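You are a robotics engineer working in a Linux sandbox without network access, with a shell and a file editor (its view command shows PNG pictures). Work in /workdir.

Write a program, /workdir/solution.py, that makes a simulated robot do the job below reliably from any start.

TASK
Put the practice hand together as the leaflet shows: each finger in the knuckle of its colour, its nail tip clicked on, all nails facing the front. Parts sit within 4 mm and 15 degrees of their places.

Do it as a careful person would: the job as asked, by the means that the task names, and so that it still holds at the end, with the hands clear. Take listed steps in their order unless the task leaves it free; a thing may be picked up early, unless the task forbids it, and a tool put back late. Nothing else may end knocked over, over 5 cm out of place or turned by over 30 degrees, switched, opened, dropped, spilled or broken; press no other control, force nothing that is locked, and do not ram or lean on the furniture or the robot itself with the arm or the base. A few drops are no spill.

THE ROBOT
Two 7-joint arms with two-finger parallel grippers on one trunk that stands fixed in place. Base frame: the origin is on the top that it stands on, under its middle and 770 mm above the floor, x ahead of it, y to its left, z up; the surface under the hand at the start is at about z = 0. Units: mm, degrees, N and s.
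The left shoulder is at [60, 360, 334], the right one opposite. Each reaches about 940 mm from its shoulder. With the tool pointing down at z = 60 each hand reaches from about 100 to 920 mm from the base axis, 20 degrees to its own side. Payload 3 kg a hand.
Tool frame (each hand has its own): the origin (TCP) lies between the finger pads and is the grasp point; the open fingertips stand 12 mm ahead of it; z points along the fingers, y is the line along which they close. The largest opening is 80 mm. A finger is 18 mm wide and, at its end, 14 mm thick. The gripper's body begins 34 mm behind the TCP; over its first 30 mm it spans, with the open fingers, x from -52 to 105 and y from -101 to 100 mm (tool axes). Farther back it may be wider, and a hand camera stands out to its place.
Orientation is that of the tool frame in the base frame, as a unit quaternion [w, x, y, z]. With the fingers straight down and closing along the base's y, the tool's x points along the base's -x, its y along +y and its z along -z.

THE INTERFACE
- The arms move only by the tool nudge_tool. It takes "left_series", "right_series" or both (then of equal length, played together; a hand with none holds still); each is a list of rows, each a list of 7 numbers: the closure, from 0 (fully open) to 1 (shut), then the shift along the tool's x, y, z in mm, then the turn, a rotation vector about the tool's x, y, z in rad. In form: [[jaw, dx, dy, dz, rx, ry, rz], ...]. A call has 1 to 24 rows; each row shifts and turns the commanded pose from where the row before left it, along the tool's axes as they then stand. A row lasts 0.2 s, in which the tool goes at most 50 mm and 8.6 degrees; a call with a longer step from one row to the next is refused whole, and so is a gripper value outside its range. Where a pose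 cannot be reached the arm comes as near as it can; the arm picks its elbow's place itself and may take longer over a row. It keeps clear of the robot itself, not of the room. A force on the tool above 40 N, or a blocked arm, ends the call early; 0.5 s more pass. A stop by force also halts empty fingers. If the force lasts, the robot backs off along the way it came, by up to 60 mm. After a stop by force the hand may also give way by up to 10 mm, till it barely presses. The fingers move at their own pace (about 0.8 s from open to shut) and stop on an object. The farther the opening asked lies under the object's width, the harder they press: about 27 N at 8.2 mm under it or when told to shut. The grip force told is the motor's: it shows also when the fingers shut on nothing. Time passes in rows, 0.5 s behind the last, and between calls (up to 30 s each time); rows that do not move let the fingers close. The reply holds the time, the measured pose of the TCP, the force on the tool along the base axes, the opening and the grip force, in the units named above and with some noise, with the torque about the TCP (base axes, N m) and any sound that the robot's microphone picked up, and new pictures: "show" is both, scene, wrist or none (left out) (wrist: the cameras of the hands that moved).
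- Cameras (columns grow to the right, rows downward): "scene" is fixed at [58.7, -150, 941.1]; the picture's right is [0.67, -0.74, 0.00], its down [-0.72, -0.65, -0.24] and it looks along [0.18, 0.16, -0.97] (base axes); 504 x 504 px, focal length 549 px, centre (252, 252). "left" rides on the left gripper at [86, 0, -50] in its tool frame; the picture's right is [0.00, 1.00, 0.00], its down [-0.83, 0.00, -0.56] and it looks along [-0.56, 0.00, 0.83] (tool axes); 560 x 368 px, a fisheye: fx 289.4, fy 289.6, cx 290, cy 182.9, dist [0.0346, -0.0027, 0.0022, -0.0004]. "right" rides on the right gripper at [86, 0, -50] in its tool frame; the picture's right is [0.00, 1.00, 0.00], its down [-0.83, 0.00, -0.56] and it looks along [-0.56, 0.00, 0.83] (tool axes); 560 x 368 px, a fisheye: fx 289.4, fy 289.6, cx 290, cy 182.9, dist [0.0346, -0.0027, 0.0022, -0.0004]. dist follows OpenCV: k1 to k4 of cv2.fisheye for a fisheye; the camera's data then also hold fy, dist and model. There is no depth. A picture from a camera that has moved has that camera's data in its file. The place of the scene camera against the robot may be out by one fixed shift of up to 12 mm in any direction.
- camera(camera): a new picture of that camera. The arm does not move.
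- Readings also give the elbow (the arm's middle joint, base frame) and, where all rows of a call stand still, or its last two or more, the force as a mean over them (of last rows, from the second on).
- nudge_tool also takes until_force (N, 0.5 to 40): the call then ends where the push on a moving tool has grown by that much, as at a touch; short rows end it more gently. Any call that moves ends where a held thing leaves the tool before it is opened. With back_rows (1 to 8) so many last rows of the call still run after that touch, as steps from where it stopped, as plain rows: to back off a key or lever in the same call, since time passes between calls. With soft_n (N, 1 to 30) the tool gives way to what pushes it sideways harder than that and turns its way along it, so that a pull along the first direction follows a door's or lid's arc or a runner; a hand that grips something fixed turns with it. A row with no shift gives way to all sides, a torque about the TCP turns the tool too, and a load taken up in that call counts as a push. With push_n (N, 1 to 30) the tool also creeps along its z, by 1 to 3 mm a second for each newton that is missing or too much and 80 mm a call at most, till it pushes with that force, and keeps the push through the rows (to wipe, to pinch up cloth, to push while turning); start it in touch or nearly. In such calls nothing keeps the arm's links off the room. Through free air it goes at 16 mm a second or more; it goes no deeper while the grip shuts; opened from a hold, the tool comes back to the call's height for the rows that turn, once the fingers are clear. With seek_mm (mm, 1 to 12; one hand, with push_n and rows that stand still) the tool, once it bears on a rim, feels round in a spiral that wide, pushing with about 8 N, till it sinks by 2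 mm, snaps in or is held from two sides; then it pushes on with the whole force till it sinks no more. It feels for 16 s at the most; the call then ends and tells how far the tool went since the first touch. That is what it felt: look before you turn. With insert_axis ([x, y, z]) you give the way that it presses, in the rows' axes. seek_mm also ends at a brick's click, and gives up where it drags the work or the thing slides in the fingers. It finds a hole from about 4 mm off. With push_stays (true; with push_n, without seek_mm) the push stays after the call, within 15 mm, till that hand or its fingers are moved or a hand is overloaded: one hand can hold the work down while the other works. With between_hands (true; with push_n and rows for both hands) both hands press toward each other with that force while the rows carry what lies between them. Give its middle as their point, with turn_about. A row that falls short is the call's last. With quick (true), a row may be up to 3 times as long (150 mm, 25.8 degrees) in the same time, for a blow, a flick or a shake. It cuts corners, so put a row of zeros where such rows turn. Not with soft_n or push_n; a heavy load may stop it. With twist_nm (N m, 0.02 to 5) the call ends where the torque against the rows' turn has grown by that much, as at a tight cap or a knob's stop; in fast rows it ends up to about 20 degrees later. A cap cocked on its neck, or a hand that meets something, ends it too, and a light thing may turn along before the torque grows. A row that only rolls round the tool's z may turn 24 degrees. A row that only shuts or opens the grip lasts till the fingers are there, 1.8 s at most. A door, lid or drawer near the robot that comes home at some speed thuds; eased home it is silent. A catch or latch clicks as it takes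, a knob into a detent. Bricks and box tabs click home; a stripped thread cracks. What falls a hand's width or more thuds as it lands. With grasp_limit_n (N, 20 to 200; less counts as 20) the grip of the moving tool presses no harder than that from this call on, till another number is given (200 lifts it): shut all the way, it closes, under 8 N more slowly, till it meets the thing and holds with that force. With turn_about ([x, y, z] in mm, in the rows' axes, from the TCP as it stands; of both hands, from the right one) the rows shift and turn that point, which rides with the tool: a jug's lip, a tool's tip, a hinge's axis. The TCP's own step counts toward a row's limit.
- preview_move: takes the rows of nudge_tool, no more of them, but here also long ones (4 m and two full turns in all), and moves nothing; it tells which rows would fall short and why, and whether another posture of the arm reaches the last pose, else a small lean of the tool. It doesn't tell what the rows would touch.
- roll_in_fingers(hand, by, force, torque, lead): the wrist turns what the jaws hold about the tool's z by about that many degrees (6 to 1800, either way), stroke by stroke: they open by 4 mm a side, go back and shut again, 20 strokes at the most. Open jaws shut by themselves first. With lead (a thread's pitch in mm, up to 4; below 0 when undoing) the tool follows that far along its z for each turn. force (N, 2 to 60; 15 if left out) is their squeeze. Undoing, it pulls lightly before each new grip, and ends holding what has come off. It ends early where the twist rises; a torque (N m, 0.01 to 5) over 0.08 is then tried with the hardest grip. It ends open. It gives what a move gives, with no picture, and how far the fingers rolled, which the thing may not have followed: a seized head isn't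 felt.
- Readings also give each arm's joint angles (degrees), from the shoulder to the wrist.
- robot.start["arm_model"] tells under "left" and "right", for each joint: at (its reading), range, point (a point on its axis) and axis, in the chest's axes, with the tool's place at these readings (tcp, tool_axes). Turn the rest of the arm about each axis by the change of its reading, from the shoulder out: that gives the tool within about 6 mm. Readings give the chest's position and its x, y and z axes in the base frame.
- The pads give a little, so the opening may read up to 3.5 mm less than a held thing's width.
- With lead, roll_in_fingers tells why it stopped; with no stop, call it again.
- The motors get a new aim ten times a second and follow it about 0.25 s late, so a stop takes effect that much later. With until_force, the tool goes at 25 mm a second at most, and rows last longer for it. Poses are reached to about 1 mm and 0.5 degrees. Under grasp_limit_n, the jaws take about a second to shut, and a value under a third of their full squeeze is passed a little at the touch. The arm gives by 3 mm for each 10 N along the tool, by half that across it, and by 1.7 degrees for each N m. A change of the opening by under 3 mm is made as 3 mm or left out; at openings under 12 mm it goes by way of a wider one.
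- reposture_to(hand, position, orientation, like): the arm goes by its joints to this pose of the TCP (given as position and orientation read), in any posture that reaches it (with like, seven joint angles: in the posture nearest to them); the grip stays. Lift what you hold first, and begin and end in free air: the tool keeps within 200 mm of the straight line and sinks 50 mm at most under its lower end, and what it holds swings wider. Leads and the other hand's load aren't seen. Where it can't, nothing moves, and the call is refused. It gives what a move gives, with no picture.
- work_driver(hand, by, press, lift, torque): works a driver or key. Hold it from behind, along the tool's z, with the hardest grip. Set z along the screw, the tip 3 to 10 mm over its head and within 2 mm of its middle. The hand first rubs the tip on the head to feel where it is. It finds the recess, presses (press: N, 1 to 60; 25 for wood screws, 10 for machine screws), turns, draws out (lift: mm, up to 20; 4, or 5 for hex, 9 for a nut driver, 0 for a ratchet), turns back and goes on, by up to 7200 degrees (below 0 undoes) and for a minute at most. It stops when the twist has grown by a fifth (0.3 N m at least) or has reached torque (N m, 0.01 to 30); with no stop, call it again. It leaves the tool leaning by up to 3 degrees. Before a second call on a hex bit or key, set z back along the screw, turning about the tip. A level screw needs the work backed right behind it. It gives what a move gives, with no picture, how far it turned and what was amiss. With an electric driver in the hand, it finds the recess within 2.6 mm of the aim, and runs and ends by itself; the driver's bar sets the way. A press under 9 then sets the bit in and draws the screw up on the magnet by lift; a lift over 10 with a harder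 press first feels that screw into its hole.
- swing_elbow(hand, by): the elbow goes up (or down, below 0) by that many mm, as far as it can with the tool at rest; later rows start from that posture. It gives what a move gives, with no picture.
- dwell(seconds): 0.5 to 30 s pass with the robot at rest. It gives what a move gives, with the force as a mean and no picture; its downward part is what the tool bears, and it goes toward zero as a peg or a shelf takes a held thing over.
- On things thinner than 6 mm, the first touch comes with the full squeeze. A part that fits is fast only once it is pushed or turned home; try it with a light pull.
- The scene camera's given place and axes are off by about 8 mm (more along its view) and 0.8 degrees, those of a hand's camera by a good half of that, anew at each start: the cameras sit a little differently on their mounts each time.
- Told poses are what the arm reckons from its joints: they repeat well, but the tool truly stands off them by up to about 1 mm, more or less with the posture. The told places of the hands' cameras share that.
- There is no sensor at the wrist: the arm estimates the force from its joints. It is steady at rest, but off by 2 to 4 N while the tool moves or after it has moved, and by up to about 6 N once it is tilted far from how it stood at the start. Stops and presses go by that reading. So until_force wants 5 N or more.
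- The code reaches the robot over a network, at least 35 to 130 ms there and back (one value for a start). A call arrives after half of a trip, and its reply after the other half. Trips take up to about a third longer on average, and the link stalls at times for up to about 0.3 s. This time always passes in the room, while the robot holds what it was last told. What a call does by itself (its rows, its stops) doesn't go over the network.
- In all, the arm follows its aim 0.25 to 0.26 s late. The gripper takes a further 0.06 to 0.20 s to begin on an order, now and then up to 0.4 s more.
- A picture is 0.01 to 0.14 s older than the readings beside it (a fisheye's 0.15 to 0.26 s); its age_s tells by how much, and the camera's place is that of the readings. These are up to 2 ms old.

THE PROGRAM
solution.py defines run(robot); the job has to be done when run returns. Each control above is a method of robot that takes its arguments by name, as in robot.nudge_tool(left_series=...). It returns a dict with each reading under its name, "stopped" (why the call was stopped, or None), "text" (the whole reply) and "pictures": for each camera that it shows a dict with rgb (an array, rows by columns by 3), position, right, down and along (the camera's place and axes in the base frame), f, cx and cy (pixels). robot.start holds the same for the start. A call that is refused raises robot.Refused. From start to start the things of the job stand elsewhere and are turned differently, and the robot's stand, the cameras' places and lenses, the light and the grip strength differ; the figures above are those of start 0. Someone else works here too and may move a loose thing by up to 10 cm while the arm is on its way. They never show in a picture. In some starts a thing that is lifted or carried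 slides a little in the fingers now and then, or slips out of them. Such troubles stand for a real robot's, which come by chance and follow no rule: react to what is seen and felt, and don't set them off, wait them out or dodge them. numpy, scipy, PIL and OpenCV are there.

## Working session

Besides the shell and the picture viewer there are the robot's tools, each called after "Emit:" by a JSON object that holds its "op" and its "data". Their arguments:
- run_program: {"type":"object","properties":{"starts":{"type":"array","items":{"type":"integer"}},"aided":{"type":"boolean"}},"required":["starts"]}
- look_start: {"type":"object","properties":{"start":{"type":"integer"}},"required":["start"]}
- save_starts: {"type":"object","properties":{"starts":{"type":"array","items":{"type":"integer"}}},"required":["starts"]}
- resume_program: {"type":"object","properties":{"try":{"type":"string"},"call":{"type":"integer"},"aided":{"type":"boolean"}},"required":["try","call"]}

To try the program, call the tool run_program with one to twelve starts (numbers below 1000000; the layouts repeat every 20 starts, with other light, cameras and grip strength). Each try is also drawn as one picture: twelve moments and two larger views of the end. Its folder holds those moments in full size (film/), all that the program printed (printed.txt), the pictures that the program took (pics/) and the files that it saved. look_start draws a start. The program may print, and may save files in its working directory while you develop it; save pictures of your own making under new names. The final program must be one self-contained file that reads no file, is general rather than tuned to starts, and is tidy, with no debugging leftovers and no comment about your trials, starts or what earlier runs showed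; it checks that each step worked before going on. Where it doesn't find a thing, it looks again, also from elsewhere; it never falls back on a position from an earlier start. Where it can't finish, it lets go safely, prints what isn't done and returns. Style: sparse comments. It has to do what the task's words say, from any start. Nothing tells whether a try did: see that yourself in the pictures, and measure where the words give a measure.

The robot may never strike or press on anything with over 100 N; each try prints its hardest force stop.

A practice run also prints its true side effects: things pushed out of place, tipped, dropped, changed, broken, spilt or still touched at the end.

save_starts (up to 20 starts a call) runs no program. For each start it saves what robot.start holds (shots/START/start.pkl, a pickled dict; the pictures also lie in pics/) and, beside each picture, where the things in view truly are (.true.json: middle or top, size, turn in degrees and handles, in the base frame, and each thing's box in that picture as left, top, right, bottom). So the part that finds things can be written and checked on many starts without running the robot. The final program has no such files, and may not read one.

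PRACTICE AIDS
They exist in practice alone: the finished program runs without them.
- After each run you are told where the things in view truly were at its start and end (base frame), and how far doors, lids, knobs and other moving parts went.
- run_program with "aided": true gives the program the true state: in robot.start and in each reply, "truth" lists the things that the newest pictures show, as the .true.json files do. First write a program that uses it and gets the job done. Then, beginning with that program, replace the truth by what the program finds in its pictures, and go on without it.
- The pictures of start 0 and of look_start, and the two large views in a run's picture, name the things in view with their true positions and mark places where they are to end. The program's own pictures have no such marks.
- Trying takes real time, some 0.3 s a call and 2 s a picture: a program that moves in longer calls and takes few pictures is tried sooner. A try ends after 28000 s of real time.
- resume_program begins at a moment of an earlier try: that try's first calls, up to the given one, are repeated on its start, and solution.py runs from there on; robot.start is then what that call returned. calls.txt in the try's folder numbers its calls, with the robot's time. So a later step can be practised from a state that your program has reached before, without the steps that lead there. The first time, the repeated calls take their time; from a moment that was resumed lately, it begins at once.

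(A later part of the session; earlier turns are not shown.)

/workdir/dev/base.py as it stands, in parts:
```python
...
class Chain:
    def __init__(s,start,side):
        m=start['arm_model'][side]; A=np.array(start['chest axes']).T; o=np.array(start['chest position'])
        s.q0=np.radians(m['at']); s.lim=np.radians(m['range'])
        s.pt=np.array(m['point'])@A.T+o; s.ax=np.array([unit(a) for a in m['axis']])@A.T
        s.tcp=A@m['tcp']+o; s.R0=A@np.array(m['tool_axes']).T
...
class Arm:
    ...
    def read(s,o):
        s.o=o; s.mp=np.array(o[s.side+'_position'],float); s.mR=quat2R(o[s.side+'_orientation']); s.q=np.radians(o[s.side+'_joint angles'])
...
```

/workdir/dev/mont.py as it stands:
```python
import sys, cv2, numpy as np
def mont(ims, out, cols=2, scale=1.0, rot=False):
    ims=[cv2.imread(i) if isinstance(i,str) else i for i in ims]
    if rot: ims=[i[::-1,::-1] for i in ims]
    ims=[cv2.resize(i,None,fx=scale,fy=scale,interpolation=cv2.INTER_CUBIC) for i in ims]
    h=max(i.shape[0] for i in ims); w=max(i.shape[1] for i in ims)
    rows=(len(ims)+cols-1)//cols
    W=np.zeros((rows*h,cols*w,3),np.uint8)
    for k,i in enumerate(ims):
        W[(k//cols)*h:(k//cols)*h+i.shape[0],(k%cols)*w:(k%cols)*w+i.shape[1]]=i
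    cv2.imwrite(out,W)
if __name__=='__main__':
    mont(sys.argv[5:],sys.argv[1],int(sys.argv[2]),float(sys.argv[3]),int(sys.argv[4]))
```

```bash
cd /workdir; cut -c1-260 $(ls -d runs/* | tail -1)/printed.txt | head -30
```

```text
1.3 left go [578.2  67.2 413.2] err [-0.5  0.4 -0.3] [0. 0. 0.] [25.6, 5.9, 4.0, 99.1, -0.4, 75.0, 29.8] [-1.4, -0.7, 1.3] left joints allow a turn about the tool's z of: [240.0, -90.0]
2.7 right go [ 429.5 -312.4  431.9] err [-0.7  0.1  0.2] [0. 0. 0.] [2.8, -34.2, 3.6, 136.6, 2.1, 77.5, 5.4] [0.6, -0.5, 0.2] right joints allow a turn about the tool's z of: [170.0, -280.0]
5.1 left jump [300. 520. 520.] err [-0.5  0.3 -0.4] [ 0.36 -0.02 -0.02] [-33.0, -47.0, -0.6, 131.8, -0.1, 95.2, -3.4] [-3.350e+01 -4.690e+01 -1.000e-01  1.317e+02 -1.000e-01  9.520e+01
 -3.600e+00] 
7.3 right jump [350.   0. 350.] err [ 0.2  0.  -0.1] [ 0.11 -0.11  0.  ] [50.9, -15.4, 0.2, 132.8, 0.0, 62.6, 51.2] [ 51.2 -15.4   0.  132.8   0.   62.6  51.2] 
[350.2, 0.0, 349.8] [0.0, 0.0, 1.0, 0.0]
[350.2, 0.0, 349.8] [0.0, 0.0, 1.0, 0.0]
[350.2, 0.0, 349.8] [0.0, 0.0, 1.0, 0.0]
{'stopped': None, 'text': 'right hand would fall short: row 2 (row 2: the arm is stretched; short by 379.0 mm and 0.0 degrees; no clear posture reaches the last pose from here)', 'right hand would fall short': 'row 2 (row 2: the arm is stretched; short by 379.
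12.4 right go [273.7  20.  200.6] err [0.  0.1 0.1] [-0.01 -0.07  0.11] [54.4, -3.0, 2.5, 142.3, 16.4, 50.2, 45.3] [0.6, -0.9, -0.4] right joints allow a turn about the tool's z of: [70.0, -250.0]
14.6 right go [268.5  32.5 200.6] err [-0.3 -0.1 -0.4] [ 0.13 -0.01  0.06] [55.6, 1.2, 5.2, 136.0, 4.5, 57.4, 13.0] [1.8, -1.7, -0.4] right joints allow a turn about the tool's z of: [100.0, -220.0]
16.9 right go [256.   37.7 200.6] err [-0.5  0.   0.3] [-0.14  0.11 -0.18] [57.0, 0.7, 8.8, 136.6, -7.3, 56.7, -19.6] [2.2, -1.2, -1.2] right joints allow a turn about the tool's z of: [130.0, -180.0]
19.1 right go [243.5  32.5 200.6] err [-0.3 -0.   0.3] [-0.25  0.02  0.03] [58.1, -4.3, 10.9, 144.1, -17.3, 47.8, -53.5] [1.8, 0.4, -1.2] right joints allow a turn about the tool's z of: [170.0, -150.0]
20.9 right go [239.4  26.1 200.6] err [ 0.2  0.3 -0.2] [-0.02  0.17  0.1 ] [58.7, -8.0, 10.2, 149.8, -21.8, 39.8, -74.0] [2.4, -0.9, -0.5] right joints allow a turn about the tool's z of: [190.0, -130.0]
23.9 right go [256.   37.7 200.6] err [-0.1  0.3  0.2] [0.06 0.19 0.17] [54.4, 0.8, 11.4, 136.5, -7.6, 56.8, -19.0] [0.9, -1.5, 0.7] right joints allow a turn about the tool's z of: [130.0, -180.0]
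27.3 right go [273.7  20.  200.6] err [ 0.3 -0.2  0.1] [ 0.   -0.07  0.  ] [48.4, -3.0, 8.4, 142.2, 16.8, 50.3, 44.9] [-0.9, 0.3, -1.5] right joints allow a turn about the tool's z of: [70.0, -250.0]
29.5 right go [268.5   7.5 200.6] err [ 0.1  0.2 -0. ] [-0.19 -0.13  0.04] [46.7, -9.5, 11.0, 151.9, 27.6, 37.3, 80.5] [0.0, 0.6, -0.7] right joints allow a turn about the tool's z of: [40.0, -290.0]
31.9 right go [256.    2.3 200.6] err [0.4 0.1 0.3] [ 0.12  0.19 -0.31] [24.7, -17.3, 40.5, 158.8, 42.3, 26.6, 118.0] [2.1, -0.6, -1.6] right joints allow a turn about the tool's z of: [20.0, -360.0]
33.5 right go [256.    6.9 177.6] err [-0.3 -0.1  0.1] [ 0.08 -0.08  0.16] [-15.2, -32.3, 81.4, 149.5, 46.6, 46.7, 118.8] [1.5, -1.3, -0.6] right joints allow a turn about the tool's z of: [10.0, -350.0]
34.6 right go [256.   66.8 188.3] err [  0.1 -30.8  -6.1] [-0.27 12.74 -0.11] [-27.1, -51.4, 90.2, 136.1, 49.1, 68.5, 118.7] [1.1, -0.7, -0.3] right hand out of reach, approached as far as the arm can: row 3 (row 3: the arm would meet the robot's body; short b
38.2 right go [278.9  20.  174.5] err [-0.1  0.1  0.9] [-0.24  0.21  0.09] [-30.7, -19.6, 89.4, 142.7, 38.2, 50.2, 29.7] [-0.1, 1.1, -0.7] right joints allow a turn about the tool's z of: [100.0, -250.0]
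41.5 right go [202.5  20.  183.9] err [-0.3  0.3  1.1] [-0.13  0.09  0.39] [6.1, -35.2, 79.9, 159.2, 11.6, 25.0, 74.7] [2.5, -0.7, -0.4] right joints allow a turn about the tool's z of: [0.0, -320.0]
44.1 right go [272.2  36.2 174.5] err [-0.7 -0.4  0.6] [-0.46  0.12 -0.03] [4.4, 4.3, 56.3, 139.7, -0.5, 47.4, 16.5] [0.1, 0.1, -0.4] right joints allow a turn about the tool's z of: [100.0, -260.0]
46.5 right go [256.   42.9 174.5] err [-0.3  0.2  0.4] [-0.59 -0.18  0.19] [5.8, 4.1, 59.2, 140.1, -9.8, 47.3, -17.4] [1.2, -0.4, -0.6] right joints allow a turn about the tool's z of: [130.0, -220.0]
48.1 right go [256.  108.7 163.3] err [ 0.  -0.2  0.8] [-0.49 -0.18 -0.05] [26.0, 32.3, 49.5, 110.8, -30.2, 81.1, 1.1] [0.8, -0.3, 0.8] right joints allow a turn about the tool's z of: [130.0, -230.0]
49.5 right go [256.   58.7 183.3] err [ 0.  -0.4  0.7] [-0.49 -0.34 -0.05] [18.0, 21.7, 53.4, 121.4, -25.3, 77.5, -3.4] [2.2, 1.5, 0.3] right joints allow a turn about the tool's z of: [130.0, -230.0]
51.1 right go [330. 100. 280.] err [ 0.9 -0.4  0.9] [-0.32  0.    0.08] [0.8, 1.9, 58.9, 125.3, -1.7, 54.0, -29.3] [0.8, 0.2, -1.0] right joints allow a turn about the tool's z of: [140.0, -220.0]
53.2 right go [312.  239.7 122.7] err [0.  0.3 0.2] [-0.25 -0.18  0.06] [34.0, 46.3, 41.9, 93.1, -36.2, 64.8, -1.4] [0.6, -0.6, -0.3] right joints allow a turn about the tool's z of: [130.0, -220.0]
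55.4 right go [301.6 235.4 122.7] err [ 0.3 -0.1  0.7] [-0.25 -0.09  0.08] [30.7, 45.0, 46.3, 99.3, -46.7, 61.2, -37.5] [1.1, -0.9, 0.1] right joints allow a turn about the tool's z of: [170.0, -180.0]
57.6 right go [297.3 225.  122.7] err [0.4 0.3 1.1] [ 0.33 -0.36  0.14] [22.3, 44.3, 52.7, 107.9, -57.2, 53.1, -74.9] [1.1, -1.3, -1.0] right joints allow a turn about the tool's z of: [230.0, -140.0]
```

```bash
cd /workdir; cat > dev/show.py <<'EOF'
import sys,pickle,cv2
sys.path.insert(0,'/workdir/dev')
from mont import mont
L=pickle.load(open(sys.argv[1]+'/log.pkl','rb'))
idx=[int(a) for a in sys.argv[5:]]
ims=[]
for i in idx:
    im=L[i]['pic']['rgb'][::-1,::-1,::-1].copy()
    cv2.putText(im,str(i),(3,360),0,0.5,(255,255,0),1); ims.append(im)
mont(ims,sys.argv[2],int(sys.argv[3]),float(sys.argv[4]))
EOF
python3 dev/show.py runs/004_start0 v/a.png 3 1.15 0 2 4 9 12 14 15 16 11; python3 dev/show.py runs/004_start0 v/b.png 3 1.15 17 19 22 26 27 28 29 30 34
```

```text
(no output)
```

View /workdir/v/a.png

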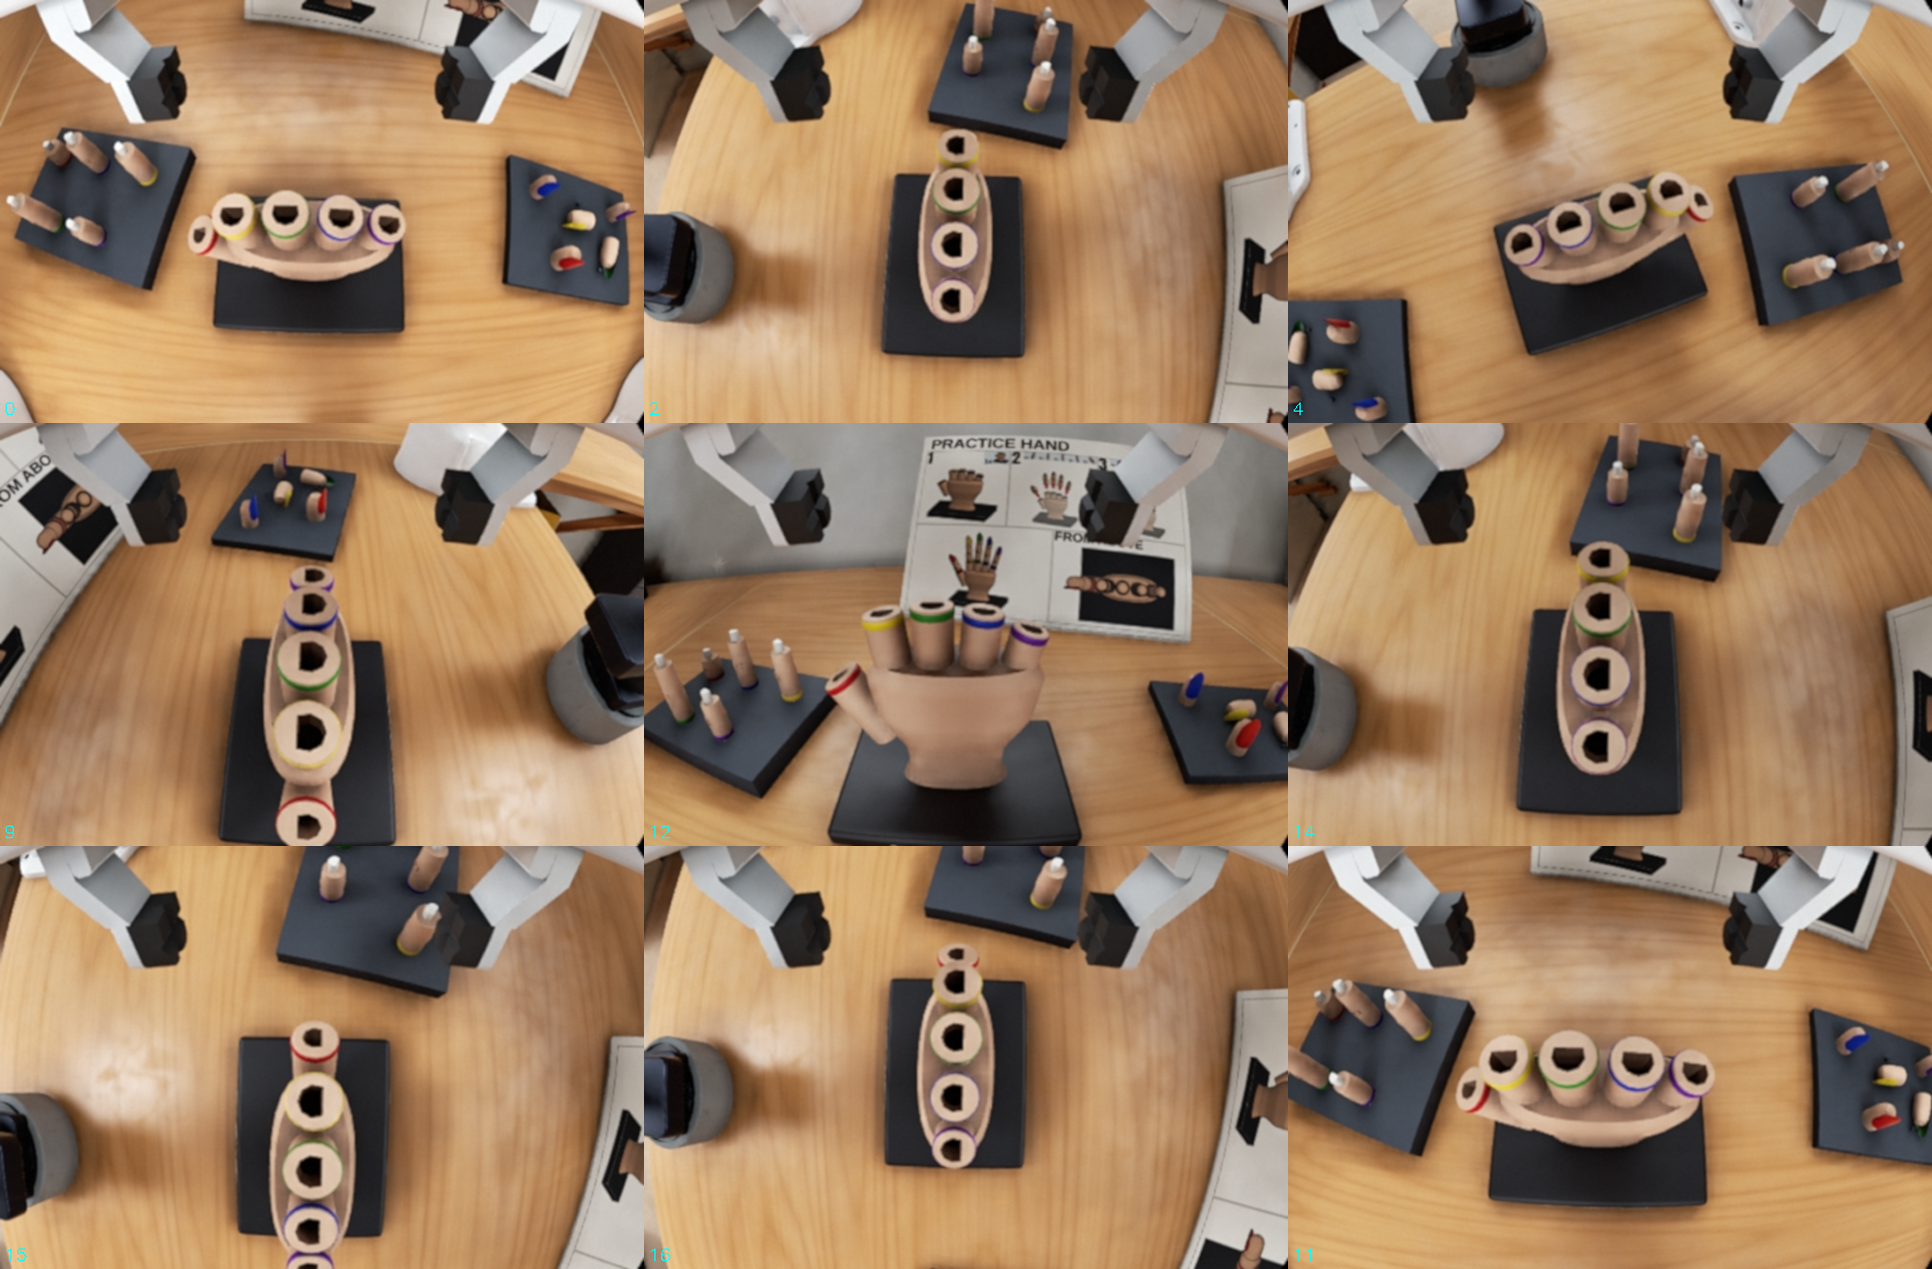

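View /workdir/v/b.png

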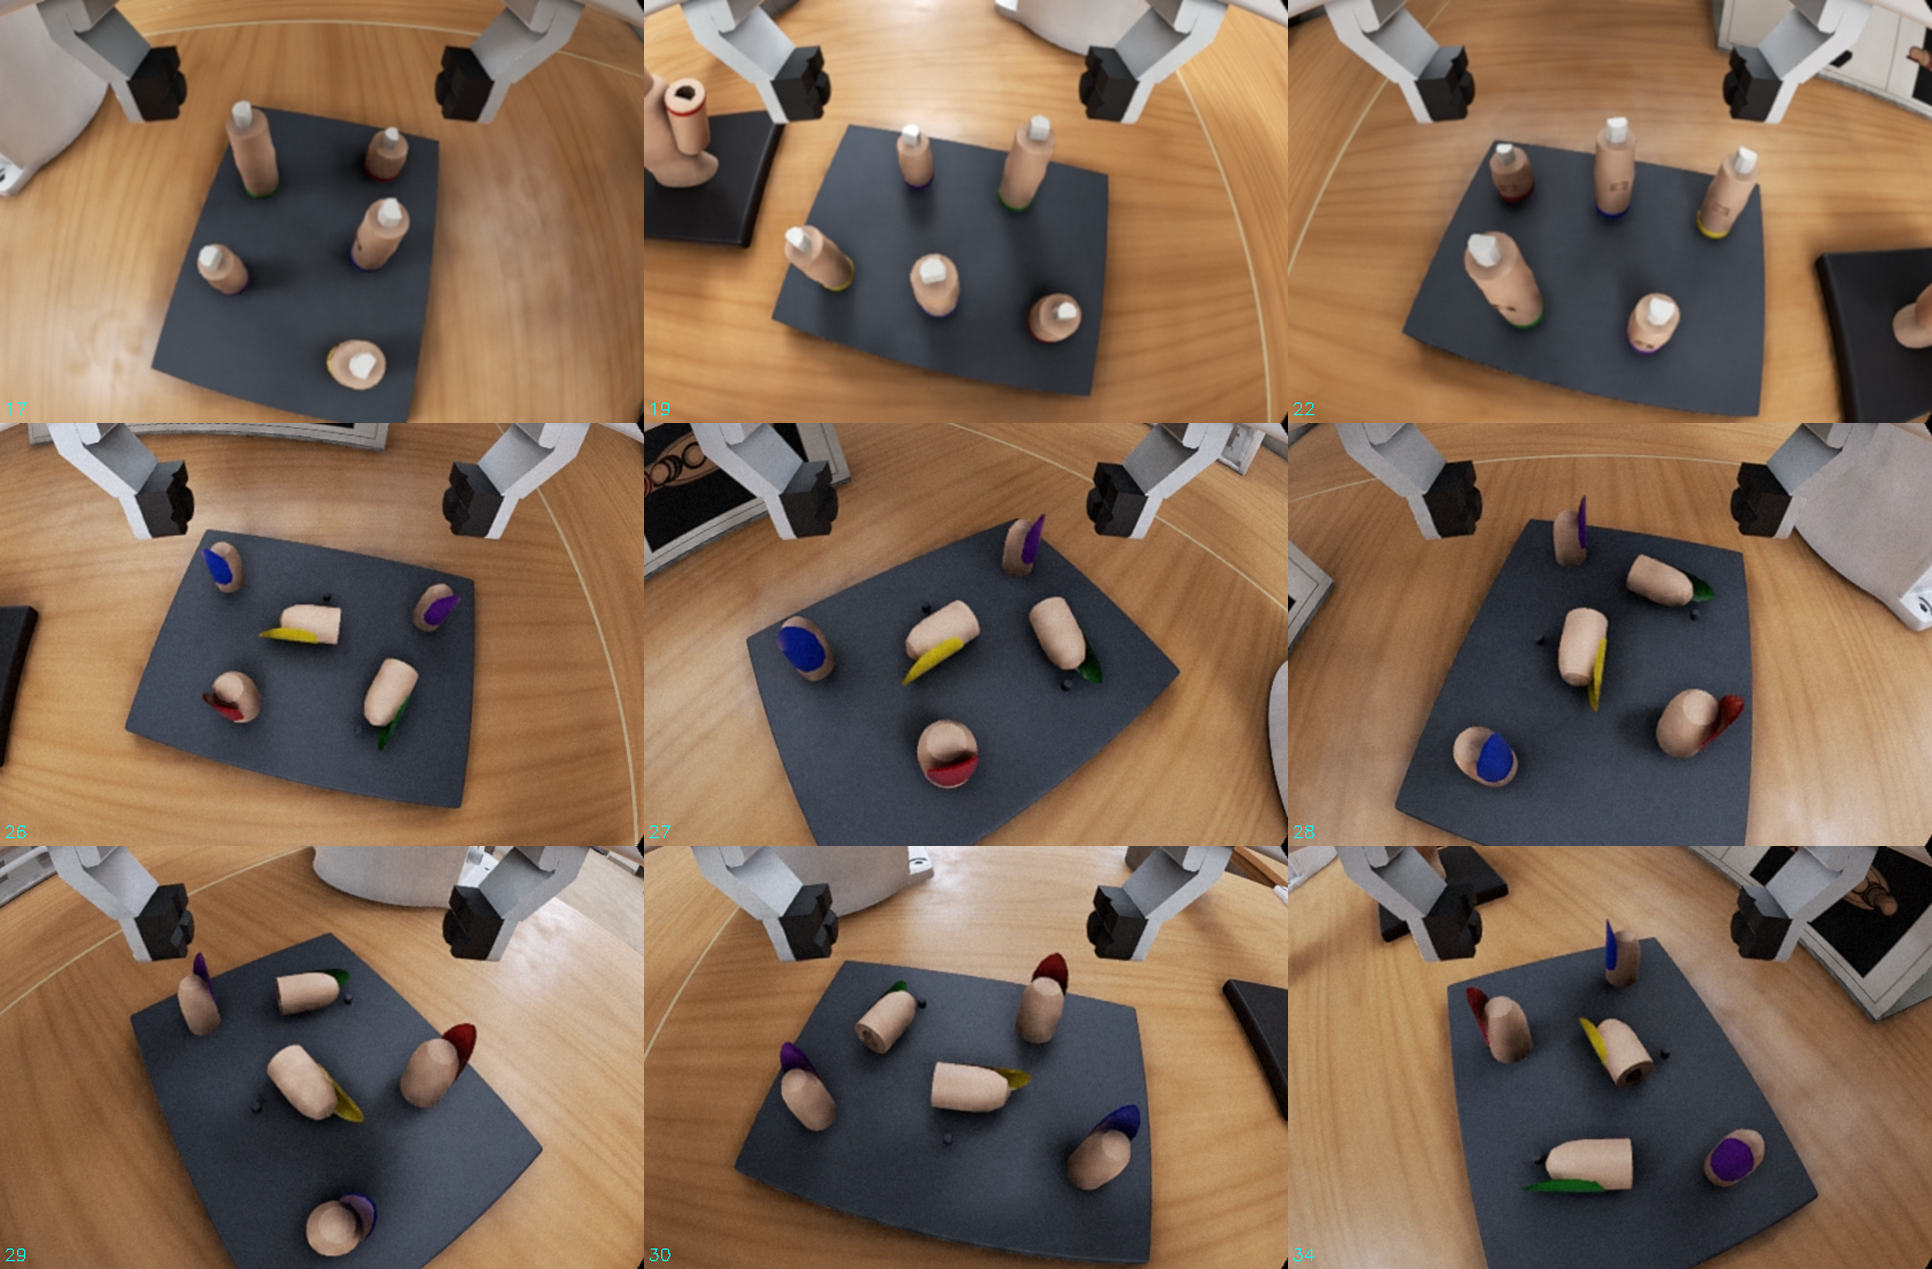

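```bash
cd /workdir; mkdir -p src; cat > src/a_math.py <<'EOF'
import itertools

import cv2
import numpy as np
from scipy.spatial import ConvexHull
from scipy.spatial.transform import Rotation

X, Y, Z = np.eye(3)


def unit(v):
    v = np.asarray(v, float)
    return v / np.linalg.norm(v, axis=-1, keepdims=True)


def norm(v):
    return float(np.linalg.norm(v))


def rotation(vector):
    return cv2.Rodrigues(np.asarray(vector, float))[0]


class Pose:
    """A rigid transform; `a @ b` chains two, `a(points)` moves points."""

    def __init__(self, p=(0, 0, 0), R=np.eye(3)):
        self.p, self.R = np.array(p, float), np.array(R, float)

    def __matmul__(self, other):
        return Pose(self.R @ other.p + self.p, self.R @ other.R)

    def __call__(self, points):
        return np.asarray(points, float) @ self.R.T + self.p

    @property
    def inv(self):
        return Pose(-self.R.T @ self.p, self.R.T)

    @property
    def rotvec(self):
        return Rotation.from_matrix(self.R).as_rotvec()

    @property
    def angle(self):
        return np.degrees(np.arccos(np.clip((np.trace(self.R) - 1) / 2, -1, 1)))

    def nudged(self, step):
        return self @ Pose(step[:3], rotation(step[3:]))

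    def step_to(self, other):
        d = self.inv @ other
        return np.r_[d.p, d.rotvec]


def shift(x=0, y=0, z=0):
    return Pose((x, y, z))


def turn(axis, degrees):
    return Pose(R=rotation(np.radians(degrees) * axis))

EOF
cat > dev/fit0.py <<'EOF'
import sys,pickle
exec(open('/workdir/src/a_math.py').read())
from mont import mont
MOUNT={'left':Pose(),'right':Pose()}
class View:
    def __init__(s,pic,side,tool):
        s.rgb=pic['rgb']; s.im=pic['rgb'].astype(np.float32); s.side=side; s.tool=tool
        U,_,Vt=np.linalg.svd(np.array([pic['right'],pic['down'],pic['along']],float).T)
        s.told=Pose(pic['position'],U@Vt); s.f=np.array([pic['f'],pic.get('fy',pic['f'])]); s.c=np.array([pic['cx'],pic['cy']])
        th=np.linspace(0,1.7,1200); k=pic['dist']; s.th=th; s.k=k
        s.td=th*(1+k[0]*th**2+k[1]*th**4+k[2]*th**6+k[3]*th**8); s.err=Pose()
    @property
    def cam(s): return s.told@MOUNT[s.side]@s.err
    def pix(s,Q):
        r=np.hypot(Q[...,0],Q[...,1])+1e-9; td=np.interp(np.arctan2(r,Q[...,2]),s.th,s.td)
        return Q[...,:2]*(td/r)[...,None]*s.f+s.c
    def project(s,P): return s.pix(s.cam.inv(P))
    def rays(s,uv):
        m=(uv-s.c)/s.f; td=np.linalg.norm(m,axis=-1)+1e-9; th=np.interp(td,s.td,s.th)
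        return np.concatenate([m*(np.sin(th)/td)[...,None],np.cos(th)[...,None]],-1)@s.cam.R.T
def load(run):
    L=pickle.load(open(f'/workdir/runs/{run}/log.pkl','rb'))
    V=[View(l['pic'],l['side'],Pose(l['p'],l['R'])) for l in L]
    for v,l in zip(V,L): v.log=l
    return V
def plane_img(v,pose,xr,yr,res=0.25):
    xs=np.arange(xr[0],xr[1],res); ys=np.arange(yr[1],yr[0],-res)
    G=np.stack([*np.meshgrid(xs,ys),np.zeros((len(ys),len(xs)))],-1)
    uv=v.project(pose(G)).astype(np.float32)
    return cv2.remap(v.rgb,uv[...,0],uv[...,1],cv2.INTER_CUBIC)[...,::-1].copy()
def edge_search(v,uv,n,R):
    s=np.arange(-R-1.5,R+1.51,0.5)
    g=(uv[:,None]+n[:,None]*s[None,:,None]).astype(np.float32)
    t=np.c_[-n[:,1],n[:,0]].astype(np.float32)[:,None]
    I=sum(cv2.remap(v.im,(g+k*t)[...,0],(g+k*t)[...,1],cv2.INTER_CUBIC) for k in (-1,0,1))/3
    G=np.linalg.norm(I[:,4:]-I[:,:-4],axis=-1); s=s[2:-2]
    k=np.argmax(G[:,1:-1],1)+1; i=np.arange(len(k))
    a,b,c=G[i,k-1],G[i,k],G[i,k+1]
    ok=(b>=a)&(b>=c)&(b>12)&(uv[:,0]>6)&(uv[:,0]<554)&(uv[:,1]>6)&(uv[:,1]<362)
    return s[k]+0.25*(a-c)/np.minimum(a-2*b+c,-1e-6),ok,I[:,0],I[:,-1]
EOF
cat > dev/cal0.py <<'EOF'
exec(open('/workdir/dev/fit0.py').read())
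from scipy.optimize import least_squares
V=load('004_start0')
print([ (v.tool.inv@v.told).p.round(1).tolist() for v in V[::4]])
# table-plane photometric alignment via optical flow patches between rectified views
def ortho(v,z=0):
    im=plane_img(v,shift(z=z),(0,520),(-450,450),0.7).astype(np.float32)
    g=np.log(im[...,0]+im[...,1]+20); hp=cv2.GaussianBlur(g,(0,0),1.5)-cv2.GaussianBlur(g,(0,0),8)
    return im,hp
ims=[ortho(V[i])[0].astype(np.uint8) for i in (0,2,4,16)]
mont([np.rot90(i) for i in ims],'/workdir/v/a.png',2,0.6)
EOF
cd dev && python3 cal0.py
```

```text
[[86.5, 0.2, -51.9], [86.4, -0.5, -51.5], [87.1, 0.3, -51.5], [85.3, 0.4, -51.6], [86.4, 0.0, -51.8], [86.2, -0.2, -52.2], [86.4, 0.4, -51.6], [86.5, -2.0, -51.2], [88.2, 0.6, -51.7]]
```

```bash
cd /workdir/dev; cat > t.py <<'EOF'
exec(open('/workdir/dev/fit0.py').read())
V=load('004_start0')
for i,v in enumerate(V):
    m=v.tool.inv@v.told
    print(i,v.side,m.p.round(1),np.degrees((Pose(R=(V[0].tool.inv@V[0].told).R).inv@m).rotvec).round(2),v.log['pic']['age_s'])
EOF
python3 t.py
```

```text
0 right [ 86.5   0.2 -51.9] [0. 0. 0.] 0.235
1 right [ 86.    0.2 -51.8] [ 0.1  -0.05  0.07] 0.234
2 right [ 86.   -0.5 -51.7] [-0.    0.09 -0.  ] 0.213
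3 right [ 86.3  -0.3 -51.7] [-0.08  0.03 -0.  ] 0.225
4 right [ 86.4  -0.5 -51.5] [-0.03  0.07  0.06] 0.224
5 right [ 86.   -0.2 -51.6] [0.05 0.1  0.02] 0.213
6 right [ 86.3   0.6 -51.7] [ 0.07 -0.04 -0.  ] 0.235
7 right [ 86.8   0.5 -51.5] [ 0.03 -0.16 -0.07] 0.224
8 right [ 87.1   0.3 -51.5] [-0.07 -0.07  0.01] 0.22
9 right [ 86.5   0.1 -51.6] [-0.04 -0.03 -0.08] 0.206
10 right [ 86.4   0.2 -52. ] [ 0.09 -0.09 -0.04] 0.229
11 right [ 86.4   0.6 -51.6] [ 0.07 -0.02 -0.04] 0.217
12 right [ 85.3   0.4 -51.6] [ 0.12  0.11 -0.03] 0.22
13 right [ 85.9   0.3 -51.6] [0.04 0.02 0.09] 0.218
14 right [ 86.1   0.1 -51.8] [-0.01  0.01 -0.04] 0.208
15 right [ 86.4  -0.2 -51.8] [ 0.   -0.01  0.02] 0.23
16 right [ 86.4   0.  -51.8] [0.15 0.   0.08] 0.22
17 right [ 86.2  -0.1 -51.7] [ 0.06  0.08 -0.07] 0.225
18 right [ 86.   -0.4 -51.6] [-0.06  0.08  0.12] 0.204
19 right [ 86.3  -0.3 -51.3] [-0.13  0.12  0.07] 0.216
20 right [ 86.2  -0.2 -52.2] [0.06 0.04 0.  ] 0.205
21 right [ 85.8   0.1 -51.9] [0.1  0.03 0.03] 0.227
22 right [ 85.7   0.6 -51.8] [ 0.14  0.03 -0.04] 0.226
23 right [ 86.    0.5 -51.5] [ 0.06 -0.04  0.1 ] 0.236
24 right [ 86.4   0.4 -51.6] [ 0.06 -0.03  0.02] 0.225
25 right [ 86.9   0.2 -51.6] [-0.05 -0.05 -0.05] 0.214
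26 left [ 88.    0.7 -50.5] [ 0.03  0.03 -0.03] 0.244
27 left [ 88.2  -1.1 -50.6] [-0.06 -0.   -0.02] 0.243
28 left [ 86.5  -2.  -51.2] [ 0.03 -0.03 -0.01] 0.232
29 left [ 85.3  -1.7 -50.8] [-0.08 -0.07 -0.01] 0.254
30 left [ 84.3  -0.7 -50.9] [-0.03  0.1   0.02] 0.254
31 left [ 85.8  -2.3 -50.7] [-0.15  0.02  0.04] 0.235
32 left [ 88.2   0.6 -51.7] [ 0.12 -0.01 -0.05] 0.257
33 left [ 87.2   1.9 -50.8] [ 0.02 -0.07  0.04] 0.229
34 left [ 86.8   1.8 -50.5] [ 0.01 -0.03 -0.01] 0.229
```

```bash
cd /workdir/dev
python3 - <<'EOF'
s=open('fit0.py').read()
s=s.replace("MOUNT={'left':Pose(),'right':Pose()}","""NOM=Pose((86,0,-50),np.array([Y,unit([-0.8277,0,-0.5612]),unit([-0.5612,0,0.8277])]).T)
MOUNT={'left':NOM,'right':NOM}""")
s=s.replace("s.told=Pose(pic['position'],U@Vt);","s.told=Pose(pic['position'],U@Vt); s.tool=Pose(tool.p,U@Vt@NOM.R.T);")
s=s.replace("s.told@MOUNT[s.side]@s.err","s.tool@s.err@MOUNT[s.side]")
s+='''
class Piece:
    def __init__(s,label,pts,paint=None):
        h=ConvexHull(pts); s.label=label; s.v=np.asarray(pts,float)[h.vertices]; s.paint=paint
        s.eq=h.equations[np.unique(h.equations.round(4),axis=0,return_index=True)[1]].astype(np.float32)
        s.c=(s.v.max(0)+s.v.min(0))/2; s.r=np.linalg.norm(s.v-s.c,axis=1).max()
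    def hit(s,o,d):
        t=np.full(len(d),np.inf); c=s.c-o; a=d@c
        m=np.flatnonzero(c@c-a*a<s.r**2)
        if len(m):
            num=-(s.eq[:,:3]@o+s.eq[:,3]).astype(np.float32); den=d[m].astype(np.float32)@s.eq[:,:3].T
            inv=den/num
            f=num<0
            if not f.any(): return t
            near=inv[:,f].min(1); far=inv[:,~f].max(1)
            ok=(near>0)&(near>far)
            t[m[ok]]=1/near[ok]
        return t
class Thing:
    def __init__(s,name,pieces,pose,sig=(5,5,1,.01,.01,.2)):
        s.name=name; s.pieces=pieces; s.pose=pose; s.sig=np.array(sig,float); s.prior=pose
        s.v=np.vstack([p.v for p in pieces])
def cast(things,v,uv):
    d=v.rays(uv); o=v.cam.p
    T=np.full(len(d),np.inf); lab=np.zeros(len(d),int); who=np.full(len(d),-1); pc=np.full(len(d),-1)
    for i,th in enumerate(things):
        oo=th.pose.inv(o); dd=d@th.pose.R
        for j,p in enumerate(th.pieces):
            t=p.hit(oo,dd); m=t<T
            if m.any():
                T[m]=t[m]; who[m]=i; pc[m]=j
                lab[m]=p.label if p.paint is None else p.paint(oo+dd[m]*t[m,None])
    return lab,T,who,pc,o+d*np.minimum(T,1e4)[:,None]
def outline(things,v,step=1.5):
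    c=np.vstack([v.project(t.pose(t.v)) for t in things])
    lo=np.maximum(c.min(0)-5,4); hi=np.minimum(c.max(0)+5,[556,364])
    if (hi-lo<6).any(): return None
    G=np.stack(np.meshgrid(np.arange(lo[0],hi[0],step),np.arange(lo[1],hi[1],step)),-1); sh=G.shape[:2]
    lab,T,who,pc,P=cast(things,v,G.reshape(-1,2)); key=(lab+20*(who+1)).reshape(sh)
    ya,xa=np.nonzero(key[:,1:]!=key[:,:-1]); yb,xb=np.nonzero(key[1:]!=key[:-1])
    A=np.r_[G[ya,xa],G[yb,xb]]; B=np.r_[G[ya,xa+1],G[yb+1,xb]]; ka=np.r_[key[ya,xa],key[yb,xb]]
    if not len(A): return None
    for _ in range(5):
        M=(A+B)/2; l,_,w,_,_=cast(things,v,M); same=(l+20*(w+1))==ka
        A[same]=M[same]; B[~same]=M[~same]
    ra=cast(things,v,A); rb=cast(things,v,B); sw=rb[1]<ra[1]
    pick=lambda k,s:np.where(s if ra[k].ndim==1 else s[:,None],rb[k],ra[k])
    li,lo_,who,pc,P=pick(0,sw),pick(0,~sw),pick(2,sw),pick(3,sw),pick(4,sw); wo=pick(2,~sw)
    uv=(A+B)/2; out=np.where(sw[:,None],A-B,B-A)
    from scipy.spatial import cKDTree
    pair=np.minimum(li,lo_)*50+np.maximum(li,lo_)
    dd,nb=cKDTree(np.c_[uv,pair*100]).query(np.c_[uv,pair*100],5)
    nb=np.minimum(nb,len(uv)-1); q=uv[nb]-uv[nb].mean(1,keepdims=True)
    w,e=np.linalg.eigh(np.einsum('nki,nkj->nij',q,q)); n=e[:,:,0]; n*=np.sign((n*out).sum(1))[:,None]
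    ok=(w[:,0]<0.03*w[:,1])&(dd[:,-1]<4*step)&(who>=0)
    d=v.rays(uv); P=v.cam.p+d*np.linalg.norm(P-v.cam.p,axis=1)[:,None]
    return dict(uv=uv[ok],n=n[ok],P=P[ok],li=li[ok],lo=lo_[ok],who=who[ok],pc=pc[ok],wo=wo[ok])
def box(x,y,z): return np.array(list(itertools.product(x,y,z)),float)
def lathe(prof,n=24):
    a=np.arange(n)*2*np.pi/n; k=2/(1+np.cos(np.pi/n))
    return np.vstack([np.c_[k*r*np.cos(a),k*r*np.sin(a),np.full(n,z)] for z,r in prof])
def overlay(things,v,center=None,half=60,zoom=5,step=1.0):
    o=outline(things,v,step)
    c=np.round(v.project(center)).astype(int) if center is not None else np.array([280,184])
    M=np.array([[zoom,0,-zoom*(c[0]-half)],[0,zoom,-zoom*(c[1]-half)]],float)
    im=cv2.warpAffine(np.ascontiguousarray(v.rgb[...,::-1]),M,(2*half*zoom,2*half*zoom),flags=cv2.INTER_CUBIC)
    if o:
        for u in o['uv']:
            x,y=np.round(M@np.r_[u,1]).astype(int)
            if 0<=x<im.shape[1]-1 and 0<=y<im.shape[0]-1: im[y:y+2,x:x+2]=(255,255,0)
    return im[::-1,::-1].copy()
def solve(things,V,R,mounts=(),verr=None,step=3,sel=None,scale=False,quiet=False):
    # linear step over thing poses (+ scales), mounts, per-view errors
    nt=9 if scale else 6
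    N=nt*len(things)+6*len(mounts)+(6*len(V) if verr else 0); Js=[];rs=[]; info=[]
    for iv,v in enumerate(V):
        o=outline(things,v,step)
        if o is None or not len(o['uv']): continue
        d,ok,_,_=edge_search(v,o['uv'],o['n'],R)
        if sel is not None: ok&=sel(o,v)
        o={k:a[ok] for k,a in o.items()}; d=d[ok]
        if not len(d): continue
        P=o['P']; u0=v.project(P)
        g=np.stack([((v.project(P+e*.05)-u0)*o['n']).sum(1)/.05 for e in np.eye(3)],1)
        tw=lambda F:np.c_[g@F.R,np.cross(P-F.p,g)@F.R]
        J=np.zeros((len(d),N))
        for i,t in enumerate(things):
            m=o['who']==i; J[m,nt*i:nt*i+6]=tw(t.pose)[m]
            if scale: J[m,nt*i+6:nt*i+9]=((g@t.pose.R)*t.pose.inv(P))[m]
        k=nt*len(things)
        if v.side in mounts: j=k+6*mounts.index(v.side); J[:,j:j+6]=-tw(v.cam)
        if verr: j=k+6*len(mounts)+6*iv; J[:,j:j+6]=-tw(v.tool)
        Js.append(J); rs.append(d); info.append((iv,o,d,g))
    J=np.vstack(Js); r=np.concatenate(rs)
    W=[];b=[]
    for t in things:
        W+=list(1/t.sig**2); b+=list(t.pose.step_to(t.prior))
        if scale: W+=[1/.02**2]*3; b+=[0]*3
    for m in mounts: W+=[1/5**2]*3+[1/.02**2]*3; b+=list(MOUNT[m].step_to(NOM))
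    if verr:
        for v in V: W+=[1/verr[0]**2]*3+[1/verr[1]**2]*3; b+=list(v.err.step_to(Pose()))
    W=np.array(W); b=np.array(b); x=np.zeros(N)
    for c in np.geomspace(R,max(R/6,.4),6):
        w=1/(1+((r-J@x)/c)**2)**2/4
        H=J.T@(J*w[:,None])+np.diag(W); x=np.linalg.solve(H,J.T@(w*r)+W*b)
    for i,t in enumerate(things):
        t.pose=t.pose.nudged(x[nt*i:nt*i+6])
        if scale: t.scale=1+x[nt*i+6:nt*i+9]
    k=nt*len(things)
    for m in mounts: MOUNT[m]=MOUNT[m].nudged(x[k:k+6]); k+=6
    if verr:
        for v in V: v.err=v.err.nudged(x[k:k+6]); k+=6
    if not quiet: print('R',R,'n',len(r),'mad',np.median(np.abs(r-J@x)).round(3))
    return info
def ps(p): return '%s %s'%(p.p.round(2),np.degrees(p.rotvec).round(2))
'''
open('fit0.py','w').write(s)
EOF
cat > cal0.py <<'EOF'
exec(open('/workdir/dev/fit0.py').read())
V=load('004_start0')
blk=Thing('blk',[Piece(1,box((-85,85),(-65,65),(0,20)))],shift(312,225,0)@turn(Z,-103),(3,3,1,.002,.002,.05))
brd=Thing('brd',[Piece(1,box((-85,85),(-65,65),(0,12)))],shift(277,-248,0)@turn(Z,-103),(3,3,1,.002,.002,.05))
bas=Thing('bas',[Piece(1,box((-75,75),(-55,55),(0,14)))],shift(256,20,0)@turn(Z,-91),(3,3,1,.002,.002,.05))
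for ths,vs,m in (([blk],V[17:26],'right'),([brd],V[26:],'left')):
    for R in (14,10,6,3,2,2): solve(ths,vs,R,mounts=[m])
    print(ps(NOM.inv@MOUNT[m]),MOUNT[m].p.round(2),[ps(t.pose) for t in ths])
    for R in (2,2): solve(ths,vs,R,mounts=[m],verr=(.3,.001),scale=True)
    print(ps(NOM.inv@MOUNT[m]),MOUNT[m].p.round(2),[ps(t.pose) for t in ths],ths[0].scale)
    for v in vs: print(ps(v.err))
mont([overlay([blk,bas,brd],V[i],None,280,1) for i in (0,2,12,17,19,22,26,28,30)],'/workdir/v/a.png',3,1)
pickle.dump({k:(m.p,m.R) for k,m in MOUNT.items()},open('mount0.pkl','wb'))
EOF
time python3 cal0.py
```

```text
R 14 n 2999 mad 0.201
R 10 n 2921 mad 0.186
R 6 n 2902 mad 0.175
R 3 n 2873 mad 0.166
R 2 n 2841 mad 0.161
R 2 n 2841 mad 0.162
[0.15 4.59 2.73] [0.32 0.05 0.08] [ 80.66   0.15 -50.32] ['[ 3.1199e+02  2.2448e+02 -1.0000e-02] [-1.0000e-01 -1.0000e-02 -1.0283e+02]']
R 2 n 2842 mad 0.097
R 2 n 2856 mad 0.095
[0.41 4.44 3.61] [ 0.31 -0.03  0.12] [ 80.3    0.41 -49.51] ['[3.1202e+02 2.2451e+02 9.0000e-02] [-7.0000e-02  0.0000e+00 -1.0289e+02]'] [0.99542063 0.99468329 0.99519632]
[0.09 0.14 0.22] [-0.01  0.01 -0.  ]
[-0.06 -0.08  0.03] [ 0.01 -0.   -0.01]
[-0.03  0.05  0.1 ] [-0.    0.   -0.01]
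[ 0.01 -0.   -0.06] [-0. -0.  0.]
[-0.02 -0.15 -0.14] [ 0.01 -0.    0.01]
[-0.07  0.01 -0.07] [-0. -0.  0.]
[ 0.02  0.01 -0.17] [-0.   -0.    0.01]
[-0.06  0.1   0.05] [-0.01 -0.    0.  ]
[ 0.09 -0.08  0.04] [0.01 0.01 0.  ]
R 14 n 3270 mad 0.26
R 10 n 3163 mad 0.24
R 6 n 3159 mad 0.225
R 3 n 3141 mad 0.213
R 2 n 3088 mad 0.199
R 2 n 3085 mad 0.196
[4.11 3.41 2.36] [ 0.23 -0.4   0.37] [ 81.86   4.11 -49.96] ['[ 276.77 -247.43    0.96] [-1.0000e-02  2.0000e-02 -1.0303e+02]']
R 2 n 3086 mad 0.108
R 2 n 3082 mad 0.104
[4.02 3.09 2.74] [ 0.23 -0.36  0.28] [ 81.9    4.02 -49.47] ['[ 276.77 -247.44    0.43] [-2.0000e-02  3.0000e-02 -1.0295e+02]'] [1.00097154 0.99999333 0.99624168]
[-0.22  0.06  0.1 ] [-0.01 -0.01  0.  ]
[-0.06 -0.    0.19] [ 0.   -0.    0.01]
[-0.09 -0.04  0.08] [ 0.   -0.    0.01]
[ 0.06 -0.03  0.11] [-0.    0.    0.01]
[-0.05  0.13 -0.04] [-0.01 -0.    0.  ]
[ 0.16 -0.08 -0.19] [ 0.01  0.01 -0.01]
[ 0.14  0.07 -0.24] [-0. -0. -0.]
[ 0.07  0.07 -0.08] [-0.01  0.   -0.  ]
[-0.02 -0.16  0.07] [ 0.02  0.01 -0.02]
real	0m1.279s
user	0m1.869s
sys	0m0.165s
```

```bash
cd /workdir/dev; cat >> fit0.py <<'EOF'
np.set_printoptions(suppress=True,precision=2,linewidth=200)
def usemount(f):
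    for k,(p,R) in pickle.load(open('/workdir/dev/'+f,'rb')).items(): MOUNT[k]=Pose(p,R)
def grid(im,xr,yr,res,g=10):
    im=im.copy()
    for x in np.arange(np.ceil(xr[0]/g)*g,xr[1],g):
        i=int(round((x-xr[0])/res)); im[::4,i:i+1]=(255,255,0); cv2.putText(im,'%d'%x,(i+1,10),0,.33,(255,255,255),1)
    for y in np.arange(np.ceil(yr[0]/g)*g,yr[1],g):
        i=int(round((yr[1]-y)/res)); im[i:i+1,::4]=(255,255,0); cv2.putText(im,'%d'%y,(1,i-2),0,.33,(255,255,255),1)
    return im
EOF
cat > t.py <<'EOF'
exec(open('/workdir/dev/fit0.py').read())
V=load('004_start0'); usemount('mount0.pkl')
bas=Thing('bas',[Piece(1,box((-75,75),(-55,55),(0,14)))],shift(256,20,0)@turn(Z,-91),(3,3,.1,.002,.002,.05))
for R in (6,3,2,2): solve([bas],V[:17],R)
solve([bas],V[:17],2,scale=True)
print(ps(bas.pose),bas.scale)
H=bas.pose
xr,yr=(-85,75),(0,145)
mont([grid(plane_img(V[12],H@turn(X,90),xr,yr,.2),xr,yr,.2),grid(plane_img(V[0],H@shift(z=130),xr,(-70,75),.2),xr,(-70,75),.2)],'/workdir/v/a.png',2,1)
EOF
python3 t.py
```

```text
R 6 n 3214 mad 0.992
R 3 n 3130 mad 0.908
R 2 n 2700 mad 0.625
R 2 n 2639 mad 0.567
R 2 n 2621 mad 0.267
[255.95  21.13  -0.04] [  0.02   0.01 -91.57] [1.   0.99 0.98]
```

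View /workdir/v/a.png

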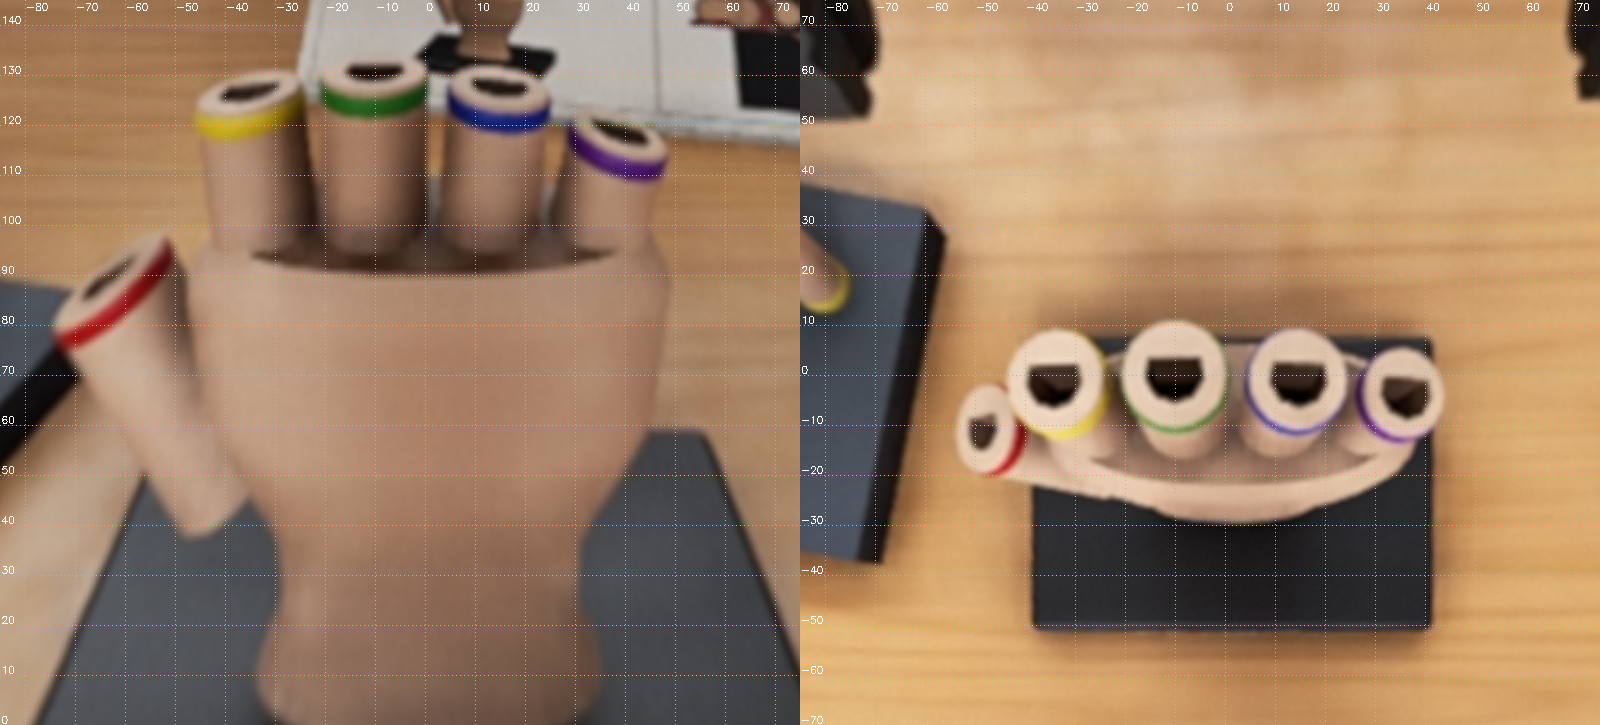

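```bash
cd /workdir/dev; cat > t.py <<'EOF'
exec(open('/workdir/dev/fit0.py').read())
V=load('004_start0'); usemount('mount0.pkl')
H=shift(256,20.3,0)@turn(Z,-91.2)
K={'thumb':(-63,88,-35,11.7,4.3),'index':(-35.3,126.5,-8,10.2,5.5),'middle':(-10.5,130.5,0,10.3,5.5),'ring':(14.5,127.5,6,10,5.5),'little':(38,118.5,15,9.7,5.5)}
def knuckle(r,h,lab):
    def paint(P):
        rr=np.hypot(P[:,0],P[:,1])
        return np.where((P[:,2]>-.05)&(rr<h)&(P[:,1]<h*.6),1,2)
    return [Piece(2,lathe([(-16,r-.3),(0,r)]),paint),Piece(lab,lathe([(-4,r+.3),(-.5,r+.3)]))]
T=[Thing(n,knuckle(r,h,4+i),H@shift(x,0,z)@turn(Y,a),(3,3,3,.1,.1,.001)) for i,(n,(x,z,a,r,h)) in enumerate(K.items())]
vs=V[:17]
def sel(o,v): 
    z=np.zeros(len(o['P']))
    for i,t in enumerate(T): z[o['who']==i]=t.pose.inv(o['P'][o['who']==i])[:,2]
    return (z>-15)&(o['li']!=1)&(o['lo']!=1)
for R in (4,3,2,2): solve(T,vs,R,sel=sel,step=1.5)
solve(T,vs,2,sel=sel,scale=True,verr=(.15,.0005),step=1.5)
for t in T: print(t.name,ps(H.inv@t.pose),t.scale*1)
ims=[]
for t,vi in zip(T,(15,9,14,14,16)):
    xr=(-14,14); ims.append(grid(plane_img(V[vi],t.pose,xr,xr,.075),xr,xr,.075,2))
for t,vi in zip(T,(12,12,12,12,12)):
    ims.append(overlay(T,V[vi],t.pose([0,0,-6]),37,5))
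for t,vi in zip(T,(15,9,9,14,11)):
    ims.append(overlay(T,V[vi],t.pose([0,0,-2]),37,5))
mont(ims,'/workdir/v/a.png',5,1)
EOF
python3 t.py
```

```text
R 4 n 9451 mad 0.585
R 3 n 9504 mad 0.525
R 2 n 9410 mad 0.458
R 2 n 9406 mad 0.454
R 2 n 9409 mad 0.319
thumb [-63.43   0.24  89.97] [  0.27 -31.69   0.09] [0.97 0.97 0.99]
index [-35.79   0.11 127.24] [ 0.04 -8.41  0.  ] [0.99 1.01 1.  ]
middle [-10.97  -0.07 130.91] [ 1.55 -0.06 -0.  ] [1.01 1.01 1.  ]
ring [ 13.94  -0.25 127.89] [ 2.09  4.76 -0.13] [0.99 1.   1.  ]
little [ 37.9   -0.32 118.75] [ 0.85 13.91 -0.12] [0.98 0.98 1.  ]
```

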